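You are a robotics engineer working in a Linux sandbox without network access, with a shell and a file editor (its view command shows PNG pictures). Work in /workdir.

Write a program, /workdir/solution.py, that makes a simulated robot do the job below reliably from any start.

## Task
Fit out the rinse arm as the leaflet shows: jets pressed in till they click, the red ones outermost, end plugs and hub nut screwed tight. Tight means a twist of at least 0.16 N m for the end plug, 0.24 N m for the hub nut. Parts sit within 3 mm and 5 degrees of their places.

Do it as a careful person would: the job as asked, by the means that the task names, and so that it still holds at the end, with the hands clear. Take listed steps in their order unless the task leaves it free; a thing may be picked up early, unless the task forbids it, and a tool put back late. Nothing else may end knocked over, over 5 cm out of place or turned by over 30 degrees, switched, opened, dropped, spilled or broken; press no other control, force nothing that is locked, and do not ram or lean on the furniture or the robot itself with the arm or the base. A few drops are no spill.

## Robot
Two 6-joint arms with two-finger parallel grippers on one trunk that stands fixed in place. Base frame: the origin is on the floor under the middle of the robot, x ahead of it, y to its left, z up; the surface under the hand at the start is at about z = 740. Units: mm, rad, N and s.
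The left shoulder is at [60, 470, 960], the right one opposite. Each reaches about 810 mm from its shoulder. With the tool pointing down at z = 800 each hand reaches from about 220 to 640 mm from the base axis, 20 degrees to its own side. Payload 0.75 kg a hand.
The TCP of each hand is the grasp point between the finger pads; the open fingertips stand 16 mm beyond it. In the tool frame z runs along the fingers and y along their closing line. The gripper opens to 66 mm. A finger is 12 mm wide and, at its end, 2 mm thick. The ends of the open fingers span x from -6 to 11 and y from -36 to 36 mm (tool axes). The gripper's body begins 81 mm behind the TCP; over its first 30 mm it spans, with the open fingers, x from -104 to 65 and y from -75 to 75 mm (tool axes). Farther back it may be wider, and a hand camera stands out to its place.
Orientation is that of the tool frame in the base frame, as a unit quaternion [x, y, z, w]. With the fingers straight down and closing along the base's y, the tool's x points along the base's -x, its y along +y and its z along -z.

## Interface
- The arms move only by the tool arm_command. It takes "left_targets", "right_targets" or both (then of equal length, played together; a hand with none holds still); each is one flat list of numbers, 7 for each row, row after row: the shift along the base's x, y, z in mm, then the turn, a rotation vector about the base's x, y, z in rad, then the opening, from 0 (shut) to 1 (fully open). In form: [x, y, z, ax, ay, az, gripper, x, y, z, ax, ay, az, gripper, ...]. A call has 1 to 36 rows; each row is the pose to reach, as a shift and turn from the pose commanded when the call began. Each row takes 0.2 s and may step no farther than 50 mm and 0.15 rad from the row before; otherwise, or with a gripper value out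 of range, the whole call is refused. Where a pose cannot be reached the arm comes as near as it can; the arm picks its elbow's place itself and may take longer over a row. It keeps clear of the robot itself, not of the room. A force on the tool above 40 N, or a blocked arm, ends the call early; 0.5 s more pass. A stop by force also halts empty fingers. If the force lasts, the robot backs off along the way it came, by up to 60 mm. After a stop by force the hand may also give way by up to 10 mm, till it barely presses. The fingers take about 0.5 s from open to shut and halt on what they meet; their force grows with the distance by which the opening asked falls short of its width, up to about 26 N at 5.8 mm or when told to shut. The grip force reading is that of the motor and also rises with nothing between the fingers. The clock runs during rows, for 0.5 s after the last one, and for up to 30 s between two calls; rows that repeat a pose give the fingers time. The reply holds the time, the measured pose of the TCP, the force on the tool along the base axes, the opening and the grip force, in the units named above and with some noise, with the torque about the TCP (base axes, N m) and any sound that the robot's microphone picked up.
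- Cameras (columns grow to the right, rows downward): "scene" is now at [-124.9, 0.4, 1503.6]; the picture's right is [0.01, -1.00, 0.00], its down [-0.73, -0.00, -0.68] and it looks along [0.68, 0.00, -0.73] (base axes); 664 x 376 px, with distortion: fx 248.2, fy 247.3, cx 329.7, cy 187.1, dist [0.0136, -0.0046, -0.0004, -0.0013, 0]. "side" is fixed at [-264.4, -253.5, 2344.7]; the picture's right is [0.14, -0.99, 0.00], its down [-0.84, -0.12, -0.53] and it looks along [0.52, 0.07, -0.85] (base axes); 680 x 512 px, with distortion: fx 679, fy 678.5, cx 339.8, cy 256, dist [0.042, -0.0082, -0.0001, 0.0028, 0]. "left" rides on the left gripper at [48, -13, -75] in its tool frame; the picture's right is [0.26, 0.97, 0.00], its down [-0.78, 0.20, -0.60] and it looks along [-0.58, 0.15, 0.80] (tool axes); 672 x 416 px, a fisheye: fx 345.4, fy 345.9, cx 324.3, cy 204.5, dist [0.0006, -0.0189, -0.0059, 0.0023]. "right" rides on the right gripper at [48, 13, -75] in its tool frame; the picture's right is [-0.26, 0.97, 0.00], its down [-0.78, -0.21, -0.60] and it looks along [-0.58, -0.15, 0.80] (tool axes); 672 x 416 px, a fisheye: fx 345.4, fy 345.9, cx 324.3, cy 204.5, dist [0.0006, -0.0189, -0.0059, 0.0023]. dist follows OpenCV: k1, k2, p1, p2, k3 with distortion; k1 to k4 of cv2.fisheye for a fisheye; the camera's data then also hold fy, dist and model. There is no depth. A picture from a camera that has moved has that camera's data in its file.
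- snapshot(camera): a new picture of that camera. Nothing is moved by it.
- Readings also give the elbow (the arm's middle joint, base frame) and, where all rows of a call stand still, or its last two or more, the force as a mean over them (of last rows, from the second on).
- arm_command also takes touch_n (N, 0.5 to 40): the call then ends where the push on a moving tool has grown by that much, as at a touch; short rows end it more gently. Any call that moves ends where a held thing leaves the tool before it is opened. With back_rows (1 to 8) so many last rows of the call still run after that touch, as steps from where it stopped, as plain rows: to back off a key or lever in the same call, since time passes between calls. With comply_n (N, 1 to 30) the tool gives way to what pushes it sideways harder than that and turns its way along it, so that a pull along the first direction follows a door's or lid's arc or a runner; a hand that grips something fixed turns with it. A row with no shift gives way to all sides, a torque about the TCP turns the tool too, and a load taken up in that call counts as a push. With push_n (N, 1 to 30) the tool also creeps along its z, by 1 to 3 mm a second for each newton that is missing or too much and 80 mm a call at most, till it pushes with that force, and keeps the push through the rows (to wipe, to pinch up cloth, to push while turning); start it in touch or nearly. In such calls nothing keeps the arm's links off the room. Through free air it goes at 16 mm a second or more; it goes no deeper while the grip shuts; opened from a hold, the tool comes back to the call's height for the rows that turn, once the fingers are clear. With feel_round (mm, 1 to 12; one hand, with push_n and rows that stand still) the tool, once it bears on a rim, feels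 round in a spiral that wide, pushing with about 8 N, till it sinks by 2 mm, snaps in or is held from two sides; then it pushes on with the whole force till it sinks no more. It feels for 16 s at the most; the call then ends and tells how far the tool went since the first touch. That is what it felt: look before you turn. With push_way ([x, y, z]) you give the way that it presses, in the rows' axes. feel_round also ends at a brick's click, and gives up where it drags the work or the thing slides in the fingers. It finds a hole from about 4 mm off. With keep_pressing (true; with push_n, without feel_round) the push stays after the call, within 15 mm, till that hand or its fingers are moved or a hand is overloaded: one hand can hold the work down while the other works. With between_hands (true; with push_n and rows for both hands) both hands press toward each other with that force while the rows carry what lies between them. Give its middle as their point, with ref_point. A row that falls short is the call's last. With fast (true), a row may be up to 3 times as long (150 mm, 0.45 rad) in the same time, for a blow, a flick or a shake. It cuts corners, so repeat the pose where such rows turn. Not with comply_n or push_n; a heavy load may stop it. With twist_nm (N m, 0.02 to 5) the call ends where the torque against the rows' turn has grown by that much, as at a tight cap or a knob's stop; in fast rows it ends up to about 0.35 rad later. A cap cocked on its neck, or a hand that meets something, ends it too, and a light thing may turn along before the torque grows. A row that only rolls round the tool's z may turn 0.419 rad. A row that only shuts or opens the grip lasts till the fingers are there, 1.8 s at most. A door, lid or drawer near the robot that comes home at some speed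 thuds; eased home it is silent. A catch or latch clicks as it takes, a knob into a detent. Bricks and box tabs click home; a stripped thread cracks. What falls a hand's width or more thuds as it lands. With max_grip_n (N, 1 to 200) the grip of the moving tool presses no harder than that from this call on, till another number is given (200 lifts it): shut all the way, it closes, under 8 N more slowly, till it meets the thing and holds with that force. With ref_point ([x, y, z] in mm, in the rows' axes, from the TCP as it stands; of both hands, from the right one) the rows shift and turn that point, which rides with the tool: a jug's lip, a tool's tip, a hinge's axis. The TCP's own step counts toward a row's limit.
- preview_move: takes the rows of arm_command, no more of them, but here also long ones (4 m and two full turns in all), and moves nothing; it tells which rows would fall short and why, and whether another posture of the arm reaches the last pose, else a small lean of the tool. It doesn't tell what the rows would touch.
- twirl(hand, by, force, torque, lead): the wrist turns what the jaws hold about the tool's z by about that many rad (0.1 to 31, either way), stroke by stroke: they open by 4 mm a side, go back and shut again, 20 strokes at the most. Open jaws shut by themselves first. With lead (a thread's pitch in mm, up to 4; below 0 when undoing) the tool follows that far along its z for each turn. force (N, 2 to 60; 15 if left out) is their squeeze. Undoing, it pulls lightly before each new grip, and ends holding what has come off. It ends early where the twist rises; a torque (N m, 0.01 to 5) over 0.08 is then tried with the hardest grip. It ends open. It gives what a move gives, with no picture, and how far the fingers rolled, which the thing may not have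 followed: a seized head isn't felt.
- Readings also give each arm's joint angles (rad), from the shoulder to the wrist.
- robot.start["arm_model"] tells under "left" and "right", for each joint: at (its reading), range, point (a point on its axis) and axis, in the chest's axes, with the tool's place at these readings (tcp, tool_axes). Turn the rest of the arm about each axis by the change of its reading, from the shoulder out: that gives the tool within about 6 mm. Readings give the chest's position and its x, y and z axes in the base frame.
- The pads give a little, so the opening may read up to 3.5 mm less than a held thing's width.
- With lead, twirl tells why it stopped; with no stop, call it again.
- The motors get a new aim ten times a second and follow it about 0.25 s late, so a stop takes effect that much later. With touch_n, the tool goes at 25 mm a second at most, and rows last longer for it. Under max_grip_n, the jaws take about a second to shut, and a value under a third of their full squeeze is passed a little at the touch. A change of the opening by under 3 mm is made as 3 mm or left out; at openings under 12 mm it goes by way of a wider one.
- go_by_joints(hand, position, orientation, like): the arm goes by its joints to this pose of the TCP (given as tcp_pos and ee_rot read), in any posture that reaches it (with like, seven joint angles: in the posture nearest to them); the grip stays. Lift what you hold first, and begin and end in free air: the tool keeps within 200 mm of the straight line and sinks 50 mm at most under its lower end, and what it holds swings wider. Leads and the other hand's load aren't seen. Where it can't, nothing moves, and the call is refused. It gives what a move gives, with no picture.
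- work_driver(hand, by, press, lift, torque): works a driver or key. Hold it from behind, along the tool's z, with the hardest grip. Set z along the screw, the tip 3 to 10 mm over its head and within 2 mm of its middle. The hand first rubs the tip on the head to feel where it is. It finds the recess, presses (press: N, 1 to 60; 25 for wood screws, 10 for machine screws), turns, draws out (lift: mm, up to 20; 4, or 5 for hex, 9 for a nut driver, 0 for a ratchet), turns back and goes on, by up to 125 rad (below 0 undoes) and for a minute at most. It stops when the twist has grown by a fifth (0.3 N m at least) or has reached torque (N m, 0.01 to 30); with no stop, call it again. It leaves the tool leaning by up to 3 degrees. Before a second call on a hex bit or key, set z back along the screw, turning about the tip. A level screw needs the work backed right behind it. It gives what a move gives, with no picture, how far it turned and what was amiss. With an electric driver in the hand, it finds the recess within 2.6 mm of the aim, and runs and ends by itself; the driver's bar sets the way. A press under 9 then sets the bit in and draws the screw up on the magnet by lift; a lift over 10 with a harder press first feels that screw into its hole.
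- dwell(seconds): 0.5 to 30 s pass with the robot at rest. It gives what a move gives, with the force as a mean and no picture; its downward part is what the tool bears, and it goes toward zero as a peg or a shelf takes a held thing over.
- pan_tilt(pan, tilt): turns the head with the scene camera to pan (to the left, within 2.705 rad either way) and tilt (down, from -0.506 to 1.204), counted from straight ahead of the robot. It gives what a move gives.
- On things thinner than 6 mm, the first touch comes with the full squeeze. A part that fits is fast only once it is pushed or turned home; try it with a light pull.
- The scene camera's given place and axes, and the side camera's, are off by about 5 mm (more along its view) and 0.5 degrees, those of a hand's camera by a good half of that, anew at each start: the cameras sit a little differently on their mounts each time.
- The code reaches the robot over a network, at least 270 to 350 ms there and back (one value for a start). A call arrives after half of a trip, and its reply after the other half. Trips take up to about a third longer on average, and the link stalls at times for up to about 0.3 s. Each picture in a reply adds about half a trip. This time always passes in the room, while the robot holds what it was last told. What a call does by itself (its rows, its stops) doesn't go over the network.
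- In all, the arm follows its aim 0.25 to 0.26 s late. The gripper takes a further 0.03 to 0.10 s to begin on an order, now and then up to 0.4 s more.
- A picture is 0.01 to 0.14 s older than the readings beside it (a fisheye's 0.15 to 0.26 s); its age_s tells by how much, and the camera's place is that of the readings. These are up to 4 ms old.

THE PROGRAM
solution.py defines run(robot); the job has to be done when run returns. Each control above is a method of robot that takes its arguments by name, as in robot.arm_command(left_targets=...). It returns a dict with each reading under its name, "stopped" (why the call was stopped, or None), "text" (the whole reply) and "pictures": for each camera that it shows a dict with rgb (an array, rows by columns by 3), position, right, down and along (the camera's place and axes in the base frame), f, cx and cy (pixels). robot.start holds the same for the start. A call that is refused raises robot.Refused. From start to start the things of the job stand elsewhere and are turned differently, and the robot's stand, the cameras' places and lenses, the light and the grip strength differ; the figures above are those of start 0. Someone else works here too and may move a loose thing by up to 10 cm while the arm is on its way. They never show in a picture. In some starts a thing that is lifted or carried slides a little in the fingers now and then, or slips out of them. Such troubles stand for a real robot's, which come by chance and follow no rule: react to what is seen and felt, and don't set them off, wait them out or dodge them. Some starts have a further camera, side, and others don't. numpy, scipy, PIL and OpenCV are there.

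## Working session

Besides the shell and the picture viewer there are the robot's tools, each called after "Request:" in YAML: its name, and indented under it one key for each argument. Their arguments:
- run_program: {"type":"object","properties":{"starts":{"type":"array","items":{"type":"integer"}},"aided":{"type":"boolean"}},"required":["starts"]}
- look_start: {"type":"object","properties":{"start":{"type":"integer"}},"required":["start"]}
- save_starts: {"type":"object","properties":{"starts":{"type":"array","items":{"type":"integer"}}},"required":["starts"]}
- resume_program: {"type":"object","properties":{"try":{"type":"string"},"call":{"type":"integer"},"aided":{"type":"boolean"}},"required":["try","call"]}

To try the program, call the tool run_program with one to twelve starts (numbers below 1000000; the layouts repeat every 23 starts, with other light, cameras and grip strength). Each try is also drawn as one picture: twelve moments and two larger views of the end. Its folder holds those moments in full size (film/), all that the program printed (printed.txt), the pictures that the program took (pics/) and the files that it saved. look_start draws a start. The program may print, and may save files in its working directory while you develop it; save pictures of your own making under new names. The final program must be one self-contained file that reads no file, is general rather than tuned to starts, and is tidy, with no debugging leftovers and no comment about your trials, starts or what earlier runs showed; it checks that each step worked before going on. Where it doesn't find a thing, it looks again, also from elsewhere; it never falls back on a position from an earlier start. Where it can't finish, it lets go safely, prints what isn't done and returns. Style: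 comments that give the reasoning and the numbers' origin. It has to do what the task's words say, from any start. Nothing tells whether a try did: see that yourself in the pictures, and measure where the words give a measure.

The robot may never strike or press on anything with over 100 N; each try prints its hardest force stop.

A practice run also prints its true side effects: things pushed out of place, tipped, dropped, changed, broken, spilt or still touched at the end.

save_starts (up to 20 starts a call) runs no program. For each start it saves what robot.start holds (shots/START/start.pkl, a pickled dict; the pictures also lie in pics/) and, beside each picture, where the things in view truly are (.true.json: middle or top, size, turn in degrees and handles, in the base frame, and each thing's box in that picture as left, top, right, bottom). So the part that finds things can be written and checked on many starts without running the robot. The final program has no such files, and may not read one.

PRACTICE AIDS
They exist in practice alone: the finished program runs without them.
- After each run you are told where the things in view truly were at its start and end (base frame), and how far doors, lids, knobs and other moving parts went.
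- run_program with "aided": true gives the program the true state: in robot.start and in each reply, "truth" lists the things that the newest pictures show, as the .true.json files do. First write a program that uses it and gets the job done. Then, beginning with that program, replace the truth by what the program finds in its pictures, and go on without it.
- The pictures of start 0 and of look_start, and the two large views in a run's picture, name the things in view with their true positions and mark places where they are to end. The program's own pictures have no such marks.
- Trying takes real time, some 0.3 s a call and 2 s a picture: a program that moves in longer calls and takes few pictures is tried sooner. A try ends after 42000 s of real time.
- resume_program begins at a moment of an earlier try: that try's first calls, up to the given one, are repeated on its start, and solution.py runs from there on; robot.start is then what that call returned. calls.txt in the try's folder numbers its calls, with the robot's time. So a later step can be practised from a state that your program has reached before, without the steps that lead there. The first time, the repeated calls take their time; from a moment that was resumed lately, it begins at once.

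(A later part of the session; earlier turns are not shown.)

View /tmp/m.png

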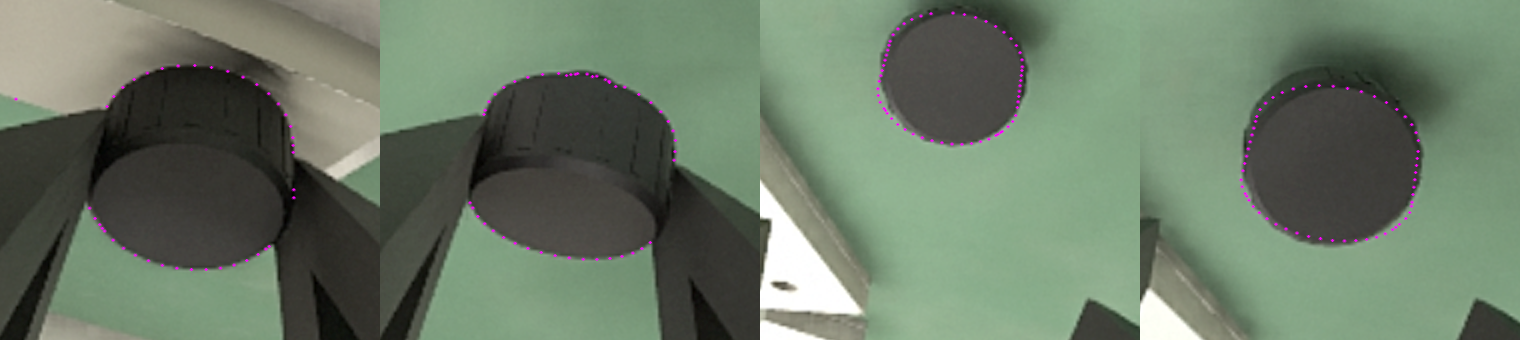

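```bash
cd /workdir; wc -l src/*.py dev/rec.py; cat dev/build.sh; cat src/6_job.py
```

```text
  117 src/1_geometry.py
  157 src/2_shapes.py
  427 src/3_vision.py
  216 src/4_arm.py
   83 src/5_stance.py
  572 src/6_job.py
   57 dev/rec.py
 1629 total
#!/bin/bash
# usage: build.sh [extra.py]   (dev build with recorder)   |   build.sh final
cd /workdir
if [ "$1" = final ]; then cat src/[1-9]_*.py | grep -v '#D$' > solution.py
else cat src/[1-9]_*.py dev/rec.py "$@" > solution.py; fi
python -m py_compile solution.py
# ----------------------------------------------------------------------------
# The job
# ----------------------------------------------------------------------------

class Way:
    """How a kind of part is fitted.  Heights are those of its origin over the bar.

    It first touches its hole or the spindle at mouth, slides freely down to rest, and
    is pressed or screwed from there to home.  It is held with the fingertips at tip
    over its origin and squeeze newtons, pushed in that grip with up to push newtons,
    and then pressed on its top with the fingertips press_gap apart.
    """

    def __init__(self, mouth, rest, home, tip=2, squeeze=200, push=0, press_gap=0, twist=0):
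        self.mouth, self.rest, self.home, self.tip = mouth, rest, home, tip
        self.squeeze, self.push, self.press_gap, self.twist = squeeze, push, press_gap, twist


WAYS = {
    BUSH: Way(SPINDLE_TOP, 8, 1, tip=6, press_gap=15.5),
    # The rubber seal gives about 1 mm for each newton, so it is held lightly.
    SEAL: Way(21, 19.6, HUB_TOP, tip=1, squeeze=8, push=12, press_gap=33),
    COVER: Way(SPINDLE_TOP, 21, 21, tip=1, press_gap=30),
    NUT: Way(SPINDLE_TOP, 37.6, 29.2, tip=4, twist=0.24),
    BLUE: Way(7.8, 0.5, 0, push=24),
    RED: Way(7.8, 0.5, 0, push=24),
    PLUG: Way(8.3, 5.2, 0.4, tip=2.3, twist=0.16),
}
# The leaflet's order, with each part's place along the bar.
STEPS = ([(kind, 0) for kind in (BUSH, SEAL, COVER, NUT)] + [(BLUE, y) for y in BLUE_HOLES]
         + [(RED, y) for y in RED_HOLES] + [(PLUG, y) for y in PLUG_HOLES])
THREAD_PITCH = 1.5
# A stroke of 90 degrees brings the fingers back onto flats of the eight-sided nut.
STROKE = np.radians(np.linspace(0, 90, 13))
FEASIBLE = 6  # a stance that costs more than this is out of reach or touches something

# Views of the rinse arm from three sides for each hand: the place along the bar that
# the fingers point at, yaw and pitch in degrees, and the distance.
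BAR_VIEWS = {"right": [(-60, 70, 25, 100), (40, 20, 40, 110), (-120, -30, 15, 100)],
             "left": [(130, -25, 35, 230), (135, -5, 40, 110), (150, -70, 45, 100)]}
# Overviews of the table: distance from the shoulder, bearing inward and pitch in degrees.
LOOKOUTS = [[(450, 35, 15), (430, 0, 5), (290, 35, -10), (420, 60, 0)],
            [(300, 5, -10), (300, 60, -10), (520, 20, 15), (400, -25, 0), (520, 55, 15)]]


def lookout(side, distance, bearing, pitch):
    yaw = np.radians(bearing) * -np.sign(SHOULDER[side][1])
    return pose(SHOULDER[side] + distance * heading(yaw), tool_axes(yaw, np.radians(pitch)))


def around(middle, first, second, count):
    """Poses on a grid spanned by two steps, those nearest to its middle first."""
    steps = np.arange(-count, count + 1.0)
    shifts = [i * np.array(first) + j * np.array(second) for i in steps for j in steps]
    return [nudged(middle, shift) for shift in sorted(shifts, key=np.linalg.norm)]


def standing(kind, place):
    return Body(kind.seated, "table", pose(place), (5, 5, 0.3, 0, 0, 0))


def opening_for(kind, margin=9):
    return min(2 * (kind.radius + margin), FULL_OPENING)


class Job:
    def __init__(self, robot):
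        self.estimate = Estimate()
        self.arms = {side: Arm(robot, self.estimate, side) for side in SHOULDER}
        self.arm = self.arms["left"]
        self.todo, self.trouble = list(STEPS), None
        self.loose, self.fitted, self.held = [], [], None
        self.overviews, self.calibrated = [], False
        self.delivered = False  # whether this step's part may be on its place

    # -- Places ---------------------------------------------------------------

    def on_bar(self, y, z=0.0):
        return carry(self.estimate.frame("bar"), [0, y, z])

    def where(self, body):
        frame = self.arm.tool if body.frame == "tool" else self.estimate.frame(body.frame)
        return carry(frame, body.at[:3, 3])

    def bar_bodies(self, *covered):
        filled = [round(body.at[1, 3]) for body in self.fitted] + list(covered)
        return [Body(bar_shape(filled), "bar"), *self.fitted]

    def posts(self, without=None):
        """All that stands on the table, as upright posts (x, y, radius, top)."""
        bar, table = self.on_bar(0)[2], self.estimate.frame("table")[2, 3]
        posts = [(*self.on_bar(y)[:2], 40, bar) for y in range(-200, 201, 20)]
        posts += [(*self.on_bar(0)[:2], 27, bar + HUB_TOP)]
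        for body in self.loose + self.fitted:
            kind, (x, y, z) = body.shape.kind, self.where(body)
            if body is not without and not (body.frame == "bar" and without == round(body.at[1, 3])):
                posts.append((x, y, kind.radius, z + kind.height))
            if body.frame == "table" and body.at[2, 3] > RACK_TOP - 4:
                posts.append((x, y, 38, table + RACK_TOP))
        return np.array(posts)

    def side_for(self, y):
        return min(SHOULDER, key=lambda side: np.linalg.norm(self.on_bar(y) - SHOULDER[side]))

    def travel(self, goal):
        # At this level a held part passes some 30 mm over the spindle.
        self.arm.travel(goal, self.on_bar(0, SPINDLE_TOP + 62)[2])

    def park(self):
        self.travel(pose(SHOULDER[self.arm.side] + (270, 0, 0), tool_axes(0, 0)))

    def use(self, side):
        """Only one arm is over the work at a time."""
        if side != self.arm.side:
            self.park()
            self.arm = self.arms[side]

    # -- Finding things -------------------------------------------------------

    def calibrate(self):
        """Learn the arms' and their cameras' errors from the fingers and the rinse arm."""
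        def locks_from(tool, first):
            self.travel(tool)
            picture = self.arm.picture()
            self.estimate.fit_fingers(picture)
            ok = lock_on_bar(self.estimate, picture, first); show(self, picture, self.bar_bodies(), "cal", ok, self.estimate.state[36:])  #D
            return ok  #D
            return lock_on_bar(self.estimate, picture, first)

        self.estimate.reset()
        for side, views in BAR_VIEWS.items():
            self.use(side)
            if not self.estimate.bar_known and not any(
                    locks_from(lookout(side, *view), True) for view in sum(LOOKOUTS, [])):
                raise Trouble("the rinse arm is not to be seen")
            locks = int(side == "right")
            for y, yaw, pitch, distance in views:
                axes = tool_axes(np.radians(yaw), np.radians(pitch))
                locks += locks_from(pose(self.on_bar(y) - distance * axes[:, 2], axes), locks == 0)
            if locks < 2:
                raise Trouble(f"the {side} camera does not make out the rinse arm")
        self.calibrated = True

    def notice(self, picture):
        """Add the parts that a picture shows to the loose ones."""
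        for kind, place in spot_parts(self.estimate, picture, {kind for kind, _ in self.todo}):
            body = standing(kind, place)
            self.estimate.fit(picture, [body], (3, 2, 1.5), learn=False)
            place = self.where(body)
            on_rinse_arm = (np.abs(body.at[:2, 3]) < (40, 235)).all()
            reachable = min(np.linalg.norm(place - at) for at in SHOULDER.values()) < 810
            rivals = [b for b in self.loose if np.linalg.norm((self.where(b) - place)[:2]) < 20]
            if body.support < 0.9 and reachable: dbg("   spot", kind.name, place, body.support, round(body.seen), on_rinse_arm, len(rivals))  #D
            if (body.support > 0.75 and reachable and not on_rinse_arm
                    and all(b.support ** 4 * b.seen < body.support ** 4 * body.seen for b in rivals)):
                self.loose = [b for b in self.loose if b not in rivals] + [body]

    def survey(self):
        """Look the table over afresh, from more and more places till all parts are seen."""
        self.loose, self.overviews = [], []
        sides = sorted(SHOULDER, key=lambda side: side != self.arm.side)
        for views in LOOKOUTS:
            for side in sides:
                self.use(side)
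                for view in views:
                    self.travel(lookout(side, *view))
                    picture = self.arm.picture()
                    self.estimate.fit(picture, self.bar_bodies(), (4, 3, 2, 1.5))
                    self.overviews.append((picture, self.estimate.views(picture)["base"]))
                    self.notice(picture)
                    show(self, picture, self.loose + self.bar_bodies(), "survey")  #D
                    seen = [body.shape.kind for body in self.loose]
                    wanted = [kind for kind, _ in self.todo]
                    if all(seen.count(kind) >= wanted.count(kind) for kind in wanted):
                        return

    def find(self, kind):
        if not any(body.shape.kind is kind for body in self.loose):
            self.survey()
        parts = [body for body in self.loose if body.shape.kind is kind]
        if not parts:
            raise Trouble(f"no {kind.name} is to be seen")
        return parts

    def refit(self, body, starts, others=()):
        """Fit a body that has about one of these poses to a new picture."""
        picture = self.arm.picture()
        before = self.estimate.save()
        was = body.at[:3, 3]  #D
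        if others:
            self.estimate.regain(picture, others, [body])
        self.estimate.search(picture, body, starts, others)
        self.estimate.fit(picture, [body, *others])
        show(self, picture, [body, *others], "held" if body is self.held else body.frame, "moved", body.at[:3, 3] - was)  #D
        if body.support < 0.5 or body.seen < 60:
            self.estimate.restore(before)
            raise Trouble(f"the {body.shape.kind.name} is not where it was thought to be")

    def refit_held(self, *others):
        if self.held.shape.kind is SEAL:
            # It is as wide as the gap, less what the pads give, or has sprung back round.
            width = (self.arm.gap + 1.2) / (2 * SEAL.radius)
            self.held.at[:3, 1] = unit(self.held.at[:3, 1]) * (1 if width > 0.96 else width)
        self.refit(self.held, around(self.held.at, (3, 0, 0), (0, 0, 3), 3), others)

    def measure(self, kind, y, likely):
        """The height of the part that stands at this place on the bar, at its highest side."""
        way = WAYS[kind]
        heights = sorted(np.arange(way.home, way.mouth, 2.5), key=lambda z: abs(z - likely))
        starts = [pose([0, y, z]) for z in [likely, *heights]]
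        if kind is SEAL:
            # It may hang on the bush's edge with its other side on the hub, 0.3 rad aslant.
            starts += [pose([0, y, 15], turn(slant)) for slant in ring(0.3, 0, 12)]
        body = Body(kind.seated, "bar", starts[0], (1, 1, 2, 0.02, 0.02, 0))
        self.refit(body, starts, self.bar_bodies(y))
        # The bare hub alone bears out up to half of a part's edges.
        if (body.support < 0.62 or np.hypot(body.at[0, 3], body.at[1, 3] - y) > 2.5
                or body.at[2, 3] < way.home - 2):
            raise Trouble(f"the {kind.name} is not on its place")
        return body.at[2, 3] + kind.radius * max(np.hypot(*body.at[:2, 2]) - 0.04, 0)

    # -- Picking and setting down ---------------------------------------------

    def site(self, kind, place, without=None, sweep=0.0):
        return Site(place + WAYS[kind].tip * UP, opening_for(kind), self.posts(without), sweep)

    def seat_site(self, kind, y):
        way = WAYS[kind]
        place = self.on_bar(y, way.home if way.twist else way.rest)
        site = self.site(kind, place, without=y, sweep=STROKE[-1] * bool(way.twist))
        site.points = hand_points(opening_for(kind, 5))
        return site

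    def holds(self, kind):
        # The pads give by up to 3.5 mm, and the seal by some 7 mm more.
        return -11 < self.arm.gap - 2 * kind.radius < 2

    def pick(self, part, yaw, pitch):
        arm, kind = self.arm, part.shape.kind

        def grasp():
            return pinch(self.where(part) + WAYS[kind].tip * UP, yaw, pitch)

        self.loose = [body for body in self.loose if body is not part]
        arm.opening = opening_for(kind)
        self.travel(raised(grasp(), 80))
        # Seen from a little behind, the part lies clear of the fingers.
        for back, count in ((60, 3), (28, 1)):
            arm.move(nudged(grasp(), back * (0.6 * UP - 0.5 * grasp()[:3, 2])), pace=20)
            self.refit(part, around(part.at, (5, 0, 0), (0, 5, 0), count))
        miss = arm.approach(raised(grasp(), 0.7), PINCH, 1)
        dbg("   approach", miss)  #D
        self.refit(part, [part.at])
        # Closing fingers centre the part between them.
        at = inverse(arm.tool) @ pose(self.where(part), turn([0, 0, yaw]))
        at[1, 3] = 0
        # They stop just short first, so as not to jolt the part and its rack.
        arm.grip(2 * kind.radius + 4, rows=1)
        arm.grip(0, WAYS[kind].squeeze, rows=5)
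        dbg("   gap", arm.gap)  #D
        if not self.holds(kind):
            raise Trouble(f"the fingers missed the {kind.name}")
        self.held = Body(kind.whole, "tool", at, (2, 1, 2, 0.03, 0.08, 0.03))
        arm.move(raised(grasp(), 12), pace=6)
        arm.move(raised(grasp(), 60), pace=20)
        self.refit_held()

    def held_pitch(self):
        """The pitch at which the held part is upright, as it leans in the fingers now."""
        return np.arctan2(-self.held.at[0, 2], -self.held.at[2, 2])

    def holding_at(self, place, yaw):
        """The tool's pose that puts the held part upright at place."""
        axes = tool_axes(yaw, self.held_pitch())
        axes = turn(np.cross(axes @ self.held.at[:3, 2], UP)) @ axes
        return pose(place - axes @ self.held.at[:3, 3], axes)

    def descend(self, target):
        """Lower the held part to target in steps of 2 mm, or till it bears on something.

        The soft arm presses with about 1.3 N for each millimetre that it lags, and a
        part stays put in the fingers up to about 5 N.
        """
        lag = 0
        while lag < 3.5 and (height := self.where(self.held)[2]) > target[2]:
            self.arm.steer(self.held.at[:3, 3], np.r_[target[:2], height - 2], 0.5)
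            lag = max(lag + 2 - height + self.where(self.held)[2], 0)

    def release(self, kind):
        self.arm.relax()
        self.arm.grip(opening_for(kind, 5))
        self.held = None

    def set_down(self, spot, yaw):
        kind = self.held.shape.kind
        spot = spot + kind.stem * UP
        self.travel(self.holding_at(spot + 30 * UP, yaw))
        self.refit_held()
        self.arm.move(self.holding_at(spot + 12 * UP, yaw), pace=8)
        self.descend(spot - 2 * UP)
        place = carry(inverse(self.estimate.frame("table")), self.where(self.held))
        self.release(kind)
        self.delivered = False
        self.arm.move(raised(self.arm.tool, 40), pace=12)
        self.loose.append(standing(kind, [*place[:2], kind.stem]))
        return self.loose[-1]

    def free_spots(self, radius):
        """Bare places on the table, those within easy reach of both arms first."""
        posts, spots = self.posts(), []
        middle = pose([430, 0, self.on_bar(0, -BAR_ABOVE_TABLE)[2]])
        for spot in np.array(around(middle, (20, 0, 0), (0, 20, 0), 6))[:, :3, 3]:
            room = (np.linalg.norm(posts[:, :2] - spot[:2], axis=1) - posts[:, 2]).min() - radius
            bare = np.zeros(24, bool)
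            for picture, view in self.overviews:
                pixels = picture.project(carry(view, spot + ring(radius + 8, 0)))
                shown = picture.shows(pixels)
                bare[shown] |= picture.table[tuple(pixels[shown, ::-1].astype(int).T)]
            reach = max(np.linalg.norm((spot - at)[:2]) for at in SHOULDER.values())
            if room > 15 and bare.all():
                spots.append((max(reach, 590) - min(room, 60), spot))
        return [spot for _, spot in sorted(spots, key=lambda entry: entry[0])]

    def hand_over(self, part, taker, seat):
        """Have the other arm put a part where the arm that fits it can reach it."""
        kind, giver = part.shape.kind, "left" if taker == "right" else "right"
        source, plans = self.site(kind, self.where(part), without=part), []
        for spot in self.free_spots(kind.radius)[:12:3]:
            site = self.site(kind, spot + kind.stem * UP, without=part)
            plans.append((Stance(giver, [source, site]), Stance(taker, [site, seat]), spot))
        plans = [plan for plan in plans if max(plan[0].cost, plan[1].cost) < FEASIBLE]
        if not plans:
            raise Trouble(f"the {kind.name} is out of reach")
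        give, _, spot = min(plans, key=lambda plan: plan[0].cost + plan[1].cost)
        dbg("hand over", spot, give.cost, _.cost, np.degrees(give.pitch), np.degrees(give.yaws))  #D
        self.use(giver)
        self.pick(part, give.yaws[0], give.pitch)
        return self.set_down(spot, give.yaws[1])

    def fetch(self, kind, y):
        """Pick the nearest part of this kind with the arm that can fit it."""
        side = self.side_for(y)
        part = min(self.find(kind), key=lambda body: np.linalg.norm(self.where(body) - SHOULDER[side]))
        seat = self.seat_site(kind, y)
        stance = Stance(side, [self.site(kind, self.where(part), without=part), seat])
        if stance.cost > FEASIBLE:
            part = self.hand_over(part, side, seat)
            stance = Stance(side, [self.site(kind, self.where(part), without=part), seat])
        dbg("stance", side, stance.cost, np.degrees(stance.pitch), np.degrees(stance.yaws), self.where(part))  #D
        self.use(side)
        self.pick(part, stance.yaws[0], stance.pitch)

    # -- Fitting --------------------------------------------------------------

    def enter(self, kind, y):
        """Lead the held part into its hole or onto the spindle.  Gives the hand's yaw."""
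        arm, way = self.arm, WAYS[kind]
        cost, yaw = self.seat_site(kind, y).best_yaw(arm.side, self.held_pitch())
        if cost > FEASIBLE:
            raise Trouble(f"the {kind.name} has turned in the fingers")
        entered = max(way.mouth - 3.5, (way.mouth + way.rest) / 2)
        self.travel(self.holding_at(self.on_bar(y, way.mouth + 15), yaw))
        # The chamfers take up about 1 mm; after a miss the aim is varied by as much.
        for aside in [0 * UP, *-ring(1.1, 0, 6)[[0, 3, 1, 4, 5, 2]], *ring(2.1, 0, 6)]:
            aside = turn([0, 0, yaw]) @ aside
            self.refit_held(*self.bar_bodies())
            miss = arm.approach(self.holding_at(self.on_bar(y, way.mouth + 2.5) + aside, yaw),
                                self.held.at[:3, 3], 0.6)
            self.descend(self.on_bar(y, way.mouth - 4.5) + aside)
            # A short chamfer moves the arm aside only under a firmer push.
            for force in () if kind is SEAL else (4, 8, 12) if kind.stem else (4, 8):
                if self.where(self.held)[2] > self.on_bar(y, entered)[2]:
                    arm.press(self.holding_at(self.on_bar(y, way.mouth - 1) + aside, yaw),
                              self.held.at[:3, 3], [force - 2, force])
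                    dbg("   urge", force, turn([0, 0, -yaw]) @ (self.where(self.held) - self.on_bar(y)))  #D
            self.refit_held(*self.bar_bodies(y))
            dbg("   entered?", kind.name.split()[-1], round(np.degrees(self.held_pitch())), turn([0, 0, -yaw]) @ (self.where(self.held) - self.on_bar(y)), self.where(self.held)[2] < self.on_bar(y, entered)[2], miss)  #D
            if self.where(self.held)[2] < self.on_bar(y, entered)[2]:
                arm.move(self.holding_at(self.on_bar(y, way.rest), yaw), pace=4)
                return yaw
            arm.move(self.holding_at(self.on_bar(y, way.mouth + 12), yaw), pace=8)
        raise Trouble(f"the {kind.name} does not go in")

    def insert(self, kind, y):
        """Put the held part on its place, start it in the same grip, and let go."""
        arm, way = self.arm, WAYS[kind]
        arm.clicked = False
        yaw, origin = self.enter(kind, y), self.held.at[:3, 3]
        if way.twist:
            arm.follow([self.holding_at(self.on_bar(y, way.rest), yaw - angle) for angle in STROKE],
                       push=3, point=origin, hold=3)
        self.bear_down(self.holding_at(self.on_bar(y, way.home), yaw), origin, way.push)
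        self.release(kind)
        arm.move(raised(arm.tool, 35), pace=10)

    def bear_down(self, tool, point, most):
        """Press ever harder, up to most newtons or till something clicks."""
        for force in range(4, most + 1, 4):
            if self.arm.clicked:
                return
            try:
                self.arm.press(tool, point, np.linspace(force - 3, force, 3))
                dbg("   press", force, carry(self.arm.tool, point) - carry(tool, point), self.arm.force, self.arm.gap)  #D
            except Trouble:
                # With the joints' friction, 28 N may read as the 40 N at which the robot stops.
                if force >= 28:
                    return
                raise

    def press_home(self, kind, y):
        """Press on the part's top with the fingertips till it is home."""
        arm, way = self.arm, WAYS[kind]
        top = self.on_bar(y, way.home + kind.height)
        stance = Stance(arm.side, [Site(top, way.press_gap, self.posts(without=y))])
        # The fingertips' lower corner is what touches, so that goes over the middle.
        corner = PINCH + (4, 0, 0)
        axes = tool_axes(stance.yaws[0], stance.pitch)
        tool = pose(top - axes @ corner, axes)
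        self.travel(raised(tool, 35))
        height = self.measure(kind, y, way.rest) - way.home
        arm.grip(way.press_gap)
        arm.approach(raised(tool, height + 3), corner, 1)
        arm.move(tool, pace=3)
        self.bear_down(tool, corner, 32)
        arm.relax()
        arm.move(raised(tool, 35), pace=10)
        arm.grip(opening_for(kind))

    def push_fit(self, kind, y):
        """See that a part is home, and that a jet has clicked; press on it till it is so."""
        arm, way = self.arm, WAYS[kind]
        if (not arm.clicked) if kind.stem else way.rest > way.home:
            self.press_home(kind, y)
        if self.measure(kind, y, way.home) > way.home + 1.3:
            self.press_home(kind, y)
            if self.measure(kind, y, way.home) > way.home + 1.3:
                raise Trouble(f"the {kind.name} does not go home")
        if kind.stem and not arm.clicked:
            raise Trouble(f"the {kind.name} did not click")

    def twist(self, y):
        """The torque that the part at this place sets against a clockwise turn."""
        lever = self.arm.tool[:3, 3] - self.on_bar(y)
        return (self.arm.torque + np.cross(lever, self.arm.force) / 1000)[2]

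    def screw(self, kind, y):
        """Turn the part down its thread stroke by stroke, till it has resisted enough in two grips."""
        arm, way = self.arm, WAYS[kind]
        stance = Stance(arm.side, [self.seat_site(kind, y)])
        yaws = stance.yaws[0] - STROKE
        drop = THREAD_PITCH * STROKE[-1] / (2 * np.pi)
        dbg("screw", stance.cost, np.degrees(stance.pitch), np.degrees(yaws[0]))  #D

        def at(height, angle):
            return pinch(self.on_bar(y, height + way.tip), angle, stance.pitch)

        arm.opening = opening_for(kind, 5)
        self.travel(at(way.rest + 30, yaws[-1]))
        height, idle, excess, proofs = self.measure(kind, y, way.rest), None, 0, 0
        arm.approach(at(height + 1, yaws[-1]), PINCH, 1)
        for _ in range(int((way.rest - way.home) / drop) + 12):
            arm.follow([at(height + 1, angle) for angle in yaws[::-1]])
            height = self.measure(kind, y, height)
            near = height < way.home + 1.3
            if near and idle is None:
                # The joints' friction reads as torque too; open fingers show how much.
                idle = []
                for angle in yaws[1:]:
                    arm.follow([at(height + 1, angle)])
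                    idle.append(self.twist(y))
                dbg("   idle ", np.array(idle))  #D
                continue
            for _ in range(2):
                arm.steer(PINCH, carry(at(height, yaws[0]), PINCH))
            arm.grip(0)
            if not self.holds(kind):
                raise Trouble(f"the fingers missed the {kind.name}")
            if near:
                rises = []  #D
                for angle, friction in zip(yaws[1:], idle):
                    arm.follow([at(height - drop / 2, angle)])
                    # A reading is good to about 0.06 N m; only what lies beyond that counts.
                    excess += max(self.twist(y) - friction - 0.06 - way.twist, 0)
                    rises.append(self.twist(y) - friction)  #D
                    if excess > 0.4 * way.twist:
                        proofs, excess = proofs + 1, 0
                        break
                dbg("   rises", np.array(rises), arm.gap)  #D
            else:
                arm.follow([at(height - drop / 2, angle) for angle in yaws],
                           push=3 * (height > way.rest - 1), point=PINCH, hold=3)
            self.release(kind)
            height -= drop
            if proofs == 2:
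                arm.move(raised(arm.tool, 35), pace=10)
                return
        raise Trouble(f"the {kind.name} does not get tight")

    def stands_in_place(self, kind, y):
        """Look whether such a part is on its place already."""
        self.use(self.side_for(y))
        seat = self.seat_site(kind, y)
        stance = Stance(self.arm.side, [seat])
        self.arm.opening = opening_for(kind)
        self.travel(raised(pinch(seat.place, stance.yaws[0], stance.pitch), 45))
        try:
            self.measure(kind, y, WAYS[kind].rest)
        except Trouble:
            return False
        return True

    def fit(self, kind, y):
        if not self.calibrated:
            self.calibrate()
        if not (self.delivered and self.stands_in_place(kind, y)):
            self.fetch(kind, y)
            self.delivered = True
            self.insert(kind, y)
        (self.screw if WAYS[kind].twist else self.push_fit)(kind, y)
        self.fitted.append(Body(kind.seated, "bar", pose([0, y, WAYS[kind].home])))
        self.delivered = False

    def let_go(self, kind, y):
        """Free the hand after trouble: a part stays in its place or goes on the table."""
        arm = self.arm
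        if self.held and self.holds(kind):
            offset = self.where(self.held) - self.on_bar(y)
            if np.hypot(*offset[:2]) > 3 or offset[2] > WAYS[kind].mouth - 2:
                plans = [(*self.site(kind, spot).best_yaw(arm.side, self.held_pitch()), spot)
                         for spot in self.free_spots(kind.radius + 15)]
                if not plans:
                    raise Trouble("there is no bare place on the table")
                _, yaw, spot = min(plans, key=lambda plan: plan[0])
                self.set_down(spot, yaw)
        arm.relax()
        self.held = None
        arm.grip(max(arm.opening, arm.gap + 10))
        arm.move(raised(arm.tool, 30), pace=12)
        self.loose = []

    def work(self):
        """Do the steps in turn.  After trouble, free the hand, look again and retry."""
        failures = 0
        while self.todo and failures < 6:
            checkpoint(self); dbg("=== STEP", self.todo[0][0].name, self.todo[0][1], self.arm.reply["t"])  #D
            try:
                if failures:
                    self.let_go(*self.todo[0])
                self.fit(*self.todo[0])
                self.todo, failures = self.todo[1:], 0
            except Trouble as trouble:
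                dbg("!!! TROUBLE", trouble); print("TROUBLE", ncall(), self.todo[0][0].name, str(trouble).split(":")[-1][:50])  #D
                failures, self.trouble = failures + 1, trouble

    def withdraw(self):
        for _ in range(3):
            with suppress(Trouble):
                if self.todo:
                    self.let_go(*self.todo[0])
                return self.park()


def run(robot):
    robot = Recorder(robot)  #D
    job = Job(robot)
    job.work()
    job.withdraw()
    if job.todo:
        print(f"Stopped because {job.trouble}.")
        print("Not fitted:", ", ".join(kind.name for kind, _ in job.todo))
    else:
        print("The rinse arm is fitted out.")
```

```bash
cd /workdir; cat src/4_arm.py src/5_stance.py
```

```text
# ----------------------------------------------------------------------------
# Moving a soft arm
# ----------------------------------------------------------------------------

FULL_OPENING = 66.0
# Torque for each radian that a joint's command lies beyond the joint, in N m.
STIFFNESS = np.array([260.0, 260, 320, 16, 70, 8])


def sag_and_friction(side, q):
    """Where a joint rests, relative to its command, and the half width of its dead band.

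    Both grow with the weight on the joint; the factors were fitted to joint readings.
    """
    tool, axes, points = chain(side, q)
    masses = [((points[1] + points[2]) / 2, 0.8, 1), ((points[2] + points[3]) / 2, 0.9, 2),
              (points[3] + 80 * tool[:3, 2], 0.9, 5)]
    load = sum(9.81e-3 * mass * (np.arange(6) <= last) * (axes * np.cross(UP, at - points)).sum(1)
               for at, mass, last in masses)
    sag = np.array([0, 2.55 * load[1], 1.55 * load[2], 0, 2 + 6 * load[4], 0])
    return sag / 1000, np.array([2.2, 3 + 1.42 * abs(load[1]), 6, 3, 4, 2]) / 1000


def span(start, end):
    """Length of a move in mm; turns count as in a row's limits (50 mm or 0.15 rad)."""
    return max(np.linalg.norm(end[:3, 3] - start[:3, 3]),
               333 * np.linalg.norm(turn_between(start, end)))


def blend(start, end, share):
    return nudged(start, share * (end[:3, 3] - start[:3, 3]), share * turn_between(start, end))


def eased(length, pace):
    """Shares of a move that starts and ends gently, with at most pace mm to a row."""
    count = 1 + int(1.5 * length / pace + 0.9)
    shares = np.arange(1, count + 1) / count
    return shares ** 2 * (3 - 2 * shares)


def straight(start, end, pace):
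    return [blend(start, end, share) for share in eased(span(start, end), pace)]


def swung(side, start, end, pace):
    """A move that is straight in the joints, so the wrist never passes its singularity.

    It is lifted where it would sink under the straight line.
    """
    first, last = solve_joints(side, start), solve_joints(side, end)
    tools = []
    for share in eased(max(span(start, end), 200 * np.abs(last - first).max()), pace):
        tool = chain(side, first + share * (last - first))[0]
        height = start[2, 3] + share * (end[2, 3] - start[2, 3])
        tools.append(raised(tool, max(height - tool[2, 3], 0)))
    return tools


class Trouble(Exception):
    """A step did not go as planned."""


class Arm:
    """One arm, moved to true poses: its errors, sag and friction are allowed for."""

    def __init__(self, robot, estimate, side):
        self.robot, self.estimate, self.side = robot, estimate, side
        self.read(robot.start)
        self.command = self.reported
        self.opening = self.gap
        self.drag = np.zeros(6)
        self.command_known = self.clicked = False

    def read(self, reply):
        def reading(name):
            return np.array(reply[f"{self.side}_{name}"], float)

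        self.reply = reply
        self.reported = pose(reading("tcp_pos"), Rotation.from_quat(reading("ee_rot")).as_matrix())
        self.gap, self.force = float(reading("finger_gap")), reading("force")
        self.torque = reading("ft_torque")
        # The joint readings come in steps of 0.1 degrees; the TCP's are finer.
        q = np.delete(reading("joint angles"), 2) * JOINT_SIGNS[self.side]
        rough = chain(self.side, q)[0]
        miss = np.r_[self.reported[:3, 3] - rough[:3, 3], turn_between(rough, self.reported)]
        noise = np.array([0.1] * 3 + [0.001] * 3)
        system = np.vstack([jacobian(self.side, q) / noise[:, None], np.eye(6) / 0.0006])
        self.joints = q + np.linalg.lstsq(system, np.r_[miss / noise, np.zeros(6)], rcond=None)[0]

    @property
    def tool(self):
        return self.estimate.tool(self.side, self.joints)

    def ask(self, control, **arguments):
        try:
            return getattr(self.robot, control)(**arguments)
        except self.robot.Refused as refusal:
            raise Trouble(f"{control} was refused: {refusal}") from refusal

    def picture(self):
        data = self.ask("snapshot", camera=self.side)["pictures"][self.side]
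        picture = Picture(data, self.side, self.joints, self.gap)
        self.estimate.arrive(picture)
        return picture

    def jump(self, tool):
        """Go through free air by the joints, which also makes the commanded pose known."""
        q = self.estimate.joints(self.side, tool)
        command = chain(self.side, q - sag_and_friction(self.side, q)[0])[0]
        self.read(self.ask(
            "go_by_joints", hand=self.side, position=command[:3, 3].tolist(),
            orientation=Rotation.from_matrix(command[:3, :3]).as_quat().tolist(),
            like=np.insert(q * JOINT_SIGNS[self.side], 2, 0).tolist()))
        self.command, self.command_known, self.drag = command, True, np.zeros(6)

    def play(self, commands, **options):
        """Send commanded poses as rows."""
        commands = [blend(a, b, share) for a, b in zip([self.command, *commands], commands)
                    for share in np.linspace(0, 1, 2 + int(span(a, b) / 48))[1:]]
        for first in range(0, len(commands), 36):
            rows = [np.r_[command[:3, 3] - self.command[:3, 3], turn_between(self.command, command),
                          np.clip(self.opening / FULL_OPENING, 0, 1)]
                    for command in commands[first:first + 36]]
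            targets = {f"{self.side}_targets": np.concatenate(rows).tolist()}
            self.read(self.ask("arm_command", **targets, **options))
            self.command = commands[first + len(rows) - 1]
            self.clicked |= "heard: snap" in self.reply["text"]
            if "out of reach" in self.reply["text"]:
                self.command_known = False
            if "commanded pose is now the measured" in self.reply["text"]:
                sag = sag_and_friction(self.side, self.joints)[0]
                self.command = chain(self.side, self.joints - sag)[0]
                self.command_known, self.drag = False, np.zeros(6)
            if self.reply["stopped"]:
                raise Trouble(self.reply["stopped"])

    def follow(self, tools, push=0, point=(0, 0, 0), hold=2):
        """Pass through true poses, bearing down at a point (tool frame) with push newtons."""
        commands, before = [], self.joints
        for tool in tools:
            q = self.estimate.joints(self.side, tool)
            spring = -jacobian(self.side, q, carry(tool, point))[2] * push / 1000 / STIFFNESS
            self.drag = np.clip(self.drag + (q - before) / 0.0003, -1, 1)
            sag, friction = sag_and_friction(self.side, q)
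            commands.append(chain(self.side, q - sag + friction * self.drag + spring)[0])
            before = q
        self.play(commands + commands[-1:] * hold)

    def move(self, goal, pace=32):
        self.follow(straight(self.tool, goal, pace))

    def travel(self, goal, level):
        """Up to a level that clears everything on the table, across, and down to goal."""
        if np.linalg.norm(wrist_offset(self.side, goal)) > 603:
            raise Trouble("a pose is out of reach")
        up, over = (raised(tool, max(level - tool[2, 3], 0)) for tool in (self.tool, goal))
        if not self.command_known:
            self.move(up)
            self.jump(up)
        self.follow(straight(self.tool, up, 40) + swung(self.side, up, over, 40)
                    + straight(over, goal, 30))

    def press(self, tool, point, forces):
        """Bear straight down at a point (tool frame), with each of the forces for a row.

        Each joint is commanded beyond its place by just its share of the load, so the
        tool neither leans nor slides aside.
        """
        q = self.estimate.joints(self.side, tool)
        sag, friction = sag_and_friction(self.side, q)
        spring = -jacobian(self.side, q, carry(tool, point))[2] / 1000 / STIFFNESS
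        self.play([chain(self.side, q - sag + force * spring
                         + friction * np.clip(force * spring / 0.002, -1, 1))[0]
                   for force in [*forces, forces[-1], forces[-1]]])

    def steer(self, point, target, gain=0.7):
        """One step of feedback for a point (tool frame); the height is only lowered.

        The wrist, which sticks least, makes the sideways part and the shoulder the
        height.  The other joints keep their commands, so friction holds them.
        """
        at = carry(self.tool, point)
        slopes, miss = jacobian(self.side, self.joints, at)[:3], (target - at) * (gain, gain, 1)
        step = np.zeros(6)
        step[1] = max(np.linalg.solve(slopes[:, [1, 3, 4]], miss)[0], 0)
        step[3:5] = np.linalg.solve(slopes[:2, 3:5], (miss - slopes @ step)[:2])
        goal = chain(self.side, solve_joints(self.side, self.command) + step)[0]
        self.play(straight(self.command, goal, 4) + [goal])

    def approach(self, goal, point, tolerance):
        """Come down to a pose in free air, with a point (tool frame) right on its mark.

        Each new command leaves the joints up to a millimetre off at random, while
        going on downward keeps their friction one-sided.
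        """
        target = carry(goal, point)
        self.move(raised(goal, 7), pace=10)
        self.steer(point, target + 3 * UP)
        for _ in range(6):
            self.steer(point, target)
            miss = carry(self.tool, point) - target
            if np.hypot(*miss[:2]) < tolerance and miss[2] < 1:
                break
        return miss

    def relax(self):
        """Take all push off the tool where it stands."""
        self.drag = np.zeros(6)
        sag = sag_and_friction(self.side, self.joints)[0]
        self.play(straight(self.command, chain(self.side, self.joints - sag)[0], 12))

    def grip(self, opening, force=200, rows=3):
        self.opening = opening
        self.play([self.command] * rows, max_grip_n=force)


# ----------------------------------------------------------------------------
# Choosing how to hold the hand
# ----------------------------------------------------------------------------

PINCH = np.array([5.0, 0, 16])  # the middle of the fingertips in the tool's frame
PITCHES = np.radians(np.arange(10, 51, 4))
YAW_STEP = np.radians(5)


def pinch(place, yaw, pitch):
    """The tool's pose with the fingertips (12 mm wide) reaching down to place."""
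    axes = tool_axes(yaw, pitch)
    return pose(place + 6 * np.sin(pitch) * UP - axes @ PINCH, axes)


def hand_points(gap):
    """Points all over the fingers, the rail, the camera and the motor (tool frame)."""
    solids = finger_shape(gap).corners + [
        box((-25, 25), (-75, 75), (-115, -85)), box((40, 65), (-28, 28), (-98, -72)),
        box((-107, -55), (-35, 35), (-150, -107))]
    shares = np.linspace(0, 1, 7)[:, None, None, None]
    points = np.vstack([(c + shares * (c[:, None] - c)).reshape(-1, 3) for c in solids])
    return points[np.unique(np.round(points / 5), axis=0, return_index=True)[1]]


def clearance(points, posts):
    """Least distance of points from upright posts (rows of x, y, radius and top)."""
    points = points[points[:, 2] < posts[:, 3].max(initial=0) + 10, None]
    beside = np.linalg.norm(points[..., :2] - posts[:, :2], axis=2) - posts[:, 2]
    return np.maximum(beside, points[..., 2] - posts[:, 3]).min(initial=10)


def strain(side, tool):
    """Cost of a posture; a part of it is 1 well before the posture becomes impossible.

    The arm is straight at a reach of 606 mm and its shoulder ends at 1.22 rad.  The
    wrist is singular where its middle joint is 0, and the joints beside that one end
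    at 3.05 rad.
    """
    q = solve_joints(side, tool)
    reach = np.linalg.norm(wrist_offset(side, tool))
    excess = [(reach - 540) / 70, (reach - 578) / 10, (260 - reach) / 30, (q[1] - 1.13) / 0.04,
              (0.5 - q[4]) / 0.2, (q[4] - 1.8) / 0.2, (abs(q[3]) - 1.5) / 0.8, (abs(q[5]) - 2) / 0.5]
    return (np.maximum(excess, 0) ** 2).sum()


class Site:
    """Where the fingertips are to be, how far apart, among which posts, and how far
    the hand is to turn about them there."""

    def __init__(self, place, gap, posts, sweep=0.0):
        self.place, self.points, self.sweep = place, hand_points(gap), sweep
        near = np.linalg.norm(posts[:, :2] - place[:2], axis=1) < 170 + posts[:, 2]
        self.posts = posts[near & (posts[:, 3] > place[2])]

    def best_yaw(self, side, pitch):
        """The least cost at this pitch, and the yaw at which a clockwise sweep begins."""
        x, y, _ = self.place - SHOULDER[side]
        aside = YAW_STEP * np.arange(-22, 23)
        tools = [pinch(self.place, np.arctan2(y, x) + angle, pitch) for angle in aside]
        room = np.array([clearance(carry(tool, self.points), self.posts) for tool in tools])
        costs = [strain(side, tool) for tool in tools] + 0.2 * aside ** 2 + ((10 - room) / 5) ** 2
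        costs = ndimage.maximum_filter1d(costs, 1 + round(self.sweep / YAW_STEP),
                                         mode="constant", cval=np.inf)
        return costs.min(), np.arctan2(y, x) + aside[costs.argmin()] + self.sweep / 2


class Stance:
    """The best way for one arm to work at some sites in turn.

    A part keeps its lean in the fingers, so one pitch has to serve at all of them.
    At about 25 degrees the camera sees both a part's top and its stem.
    """

    def __init__(self, side, sites, pitches=PITCHES):
        self.side, self.cost = side, np.inf
        for pitch in pitches:
            costs, yaws = zip(*(site.best_yaw(side, pitch) for site in sites))
            cost = sum(costs) + 4 * (pitch - np.radians(25)) ** 2
            if cost < self.cost:
                self.cost, self.pitch, self.yaws = cost, pitch, yaws
```

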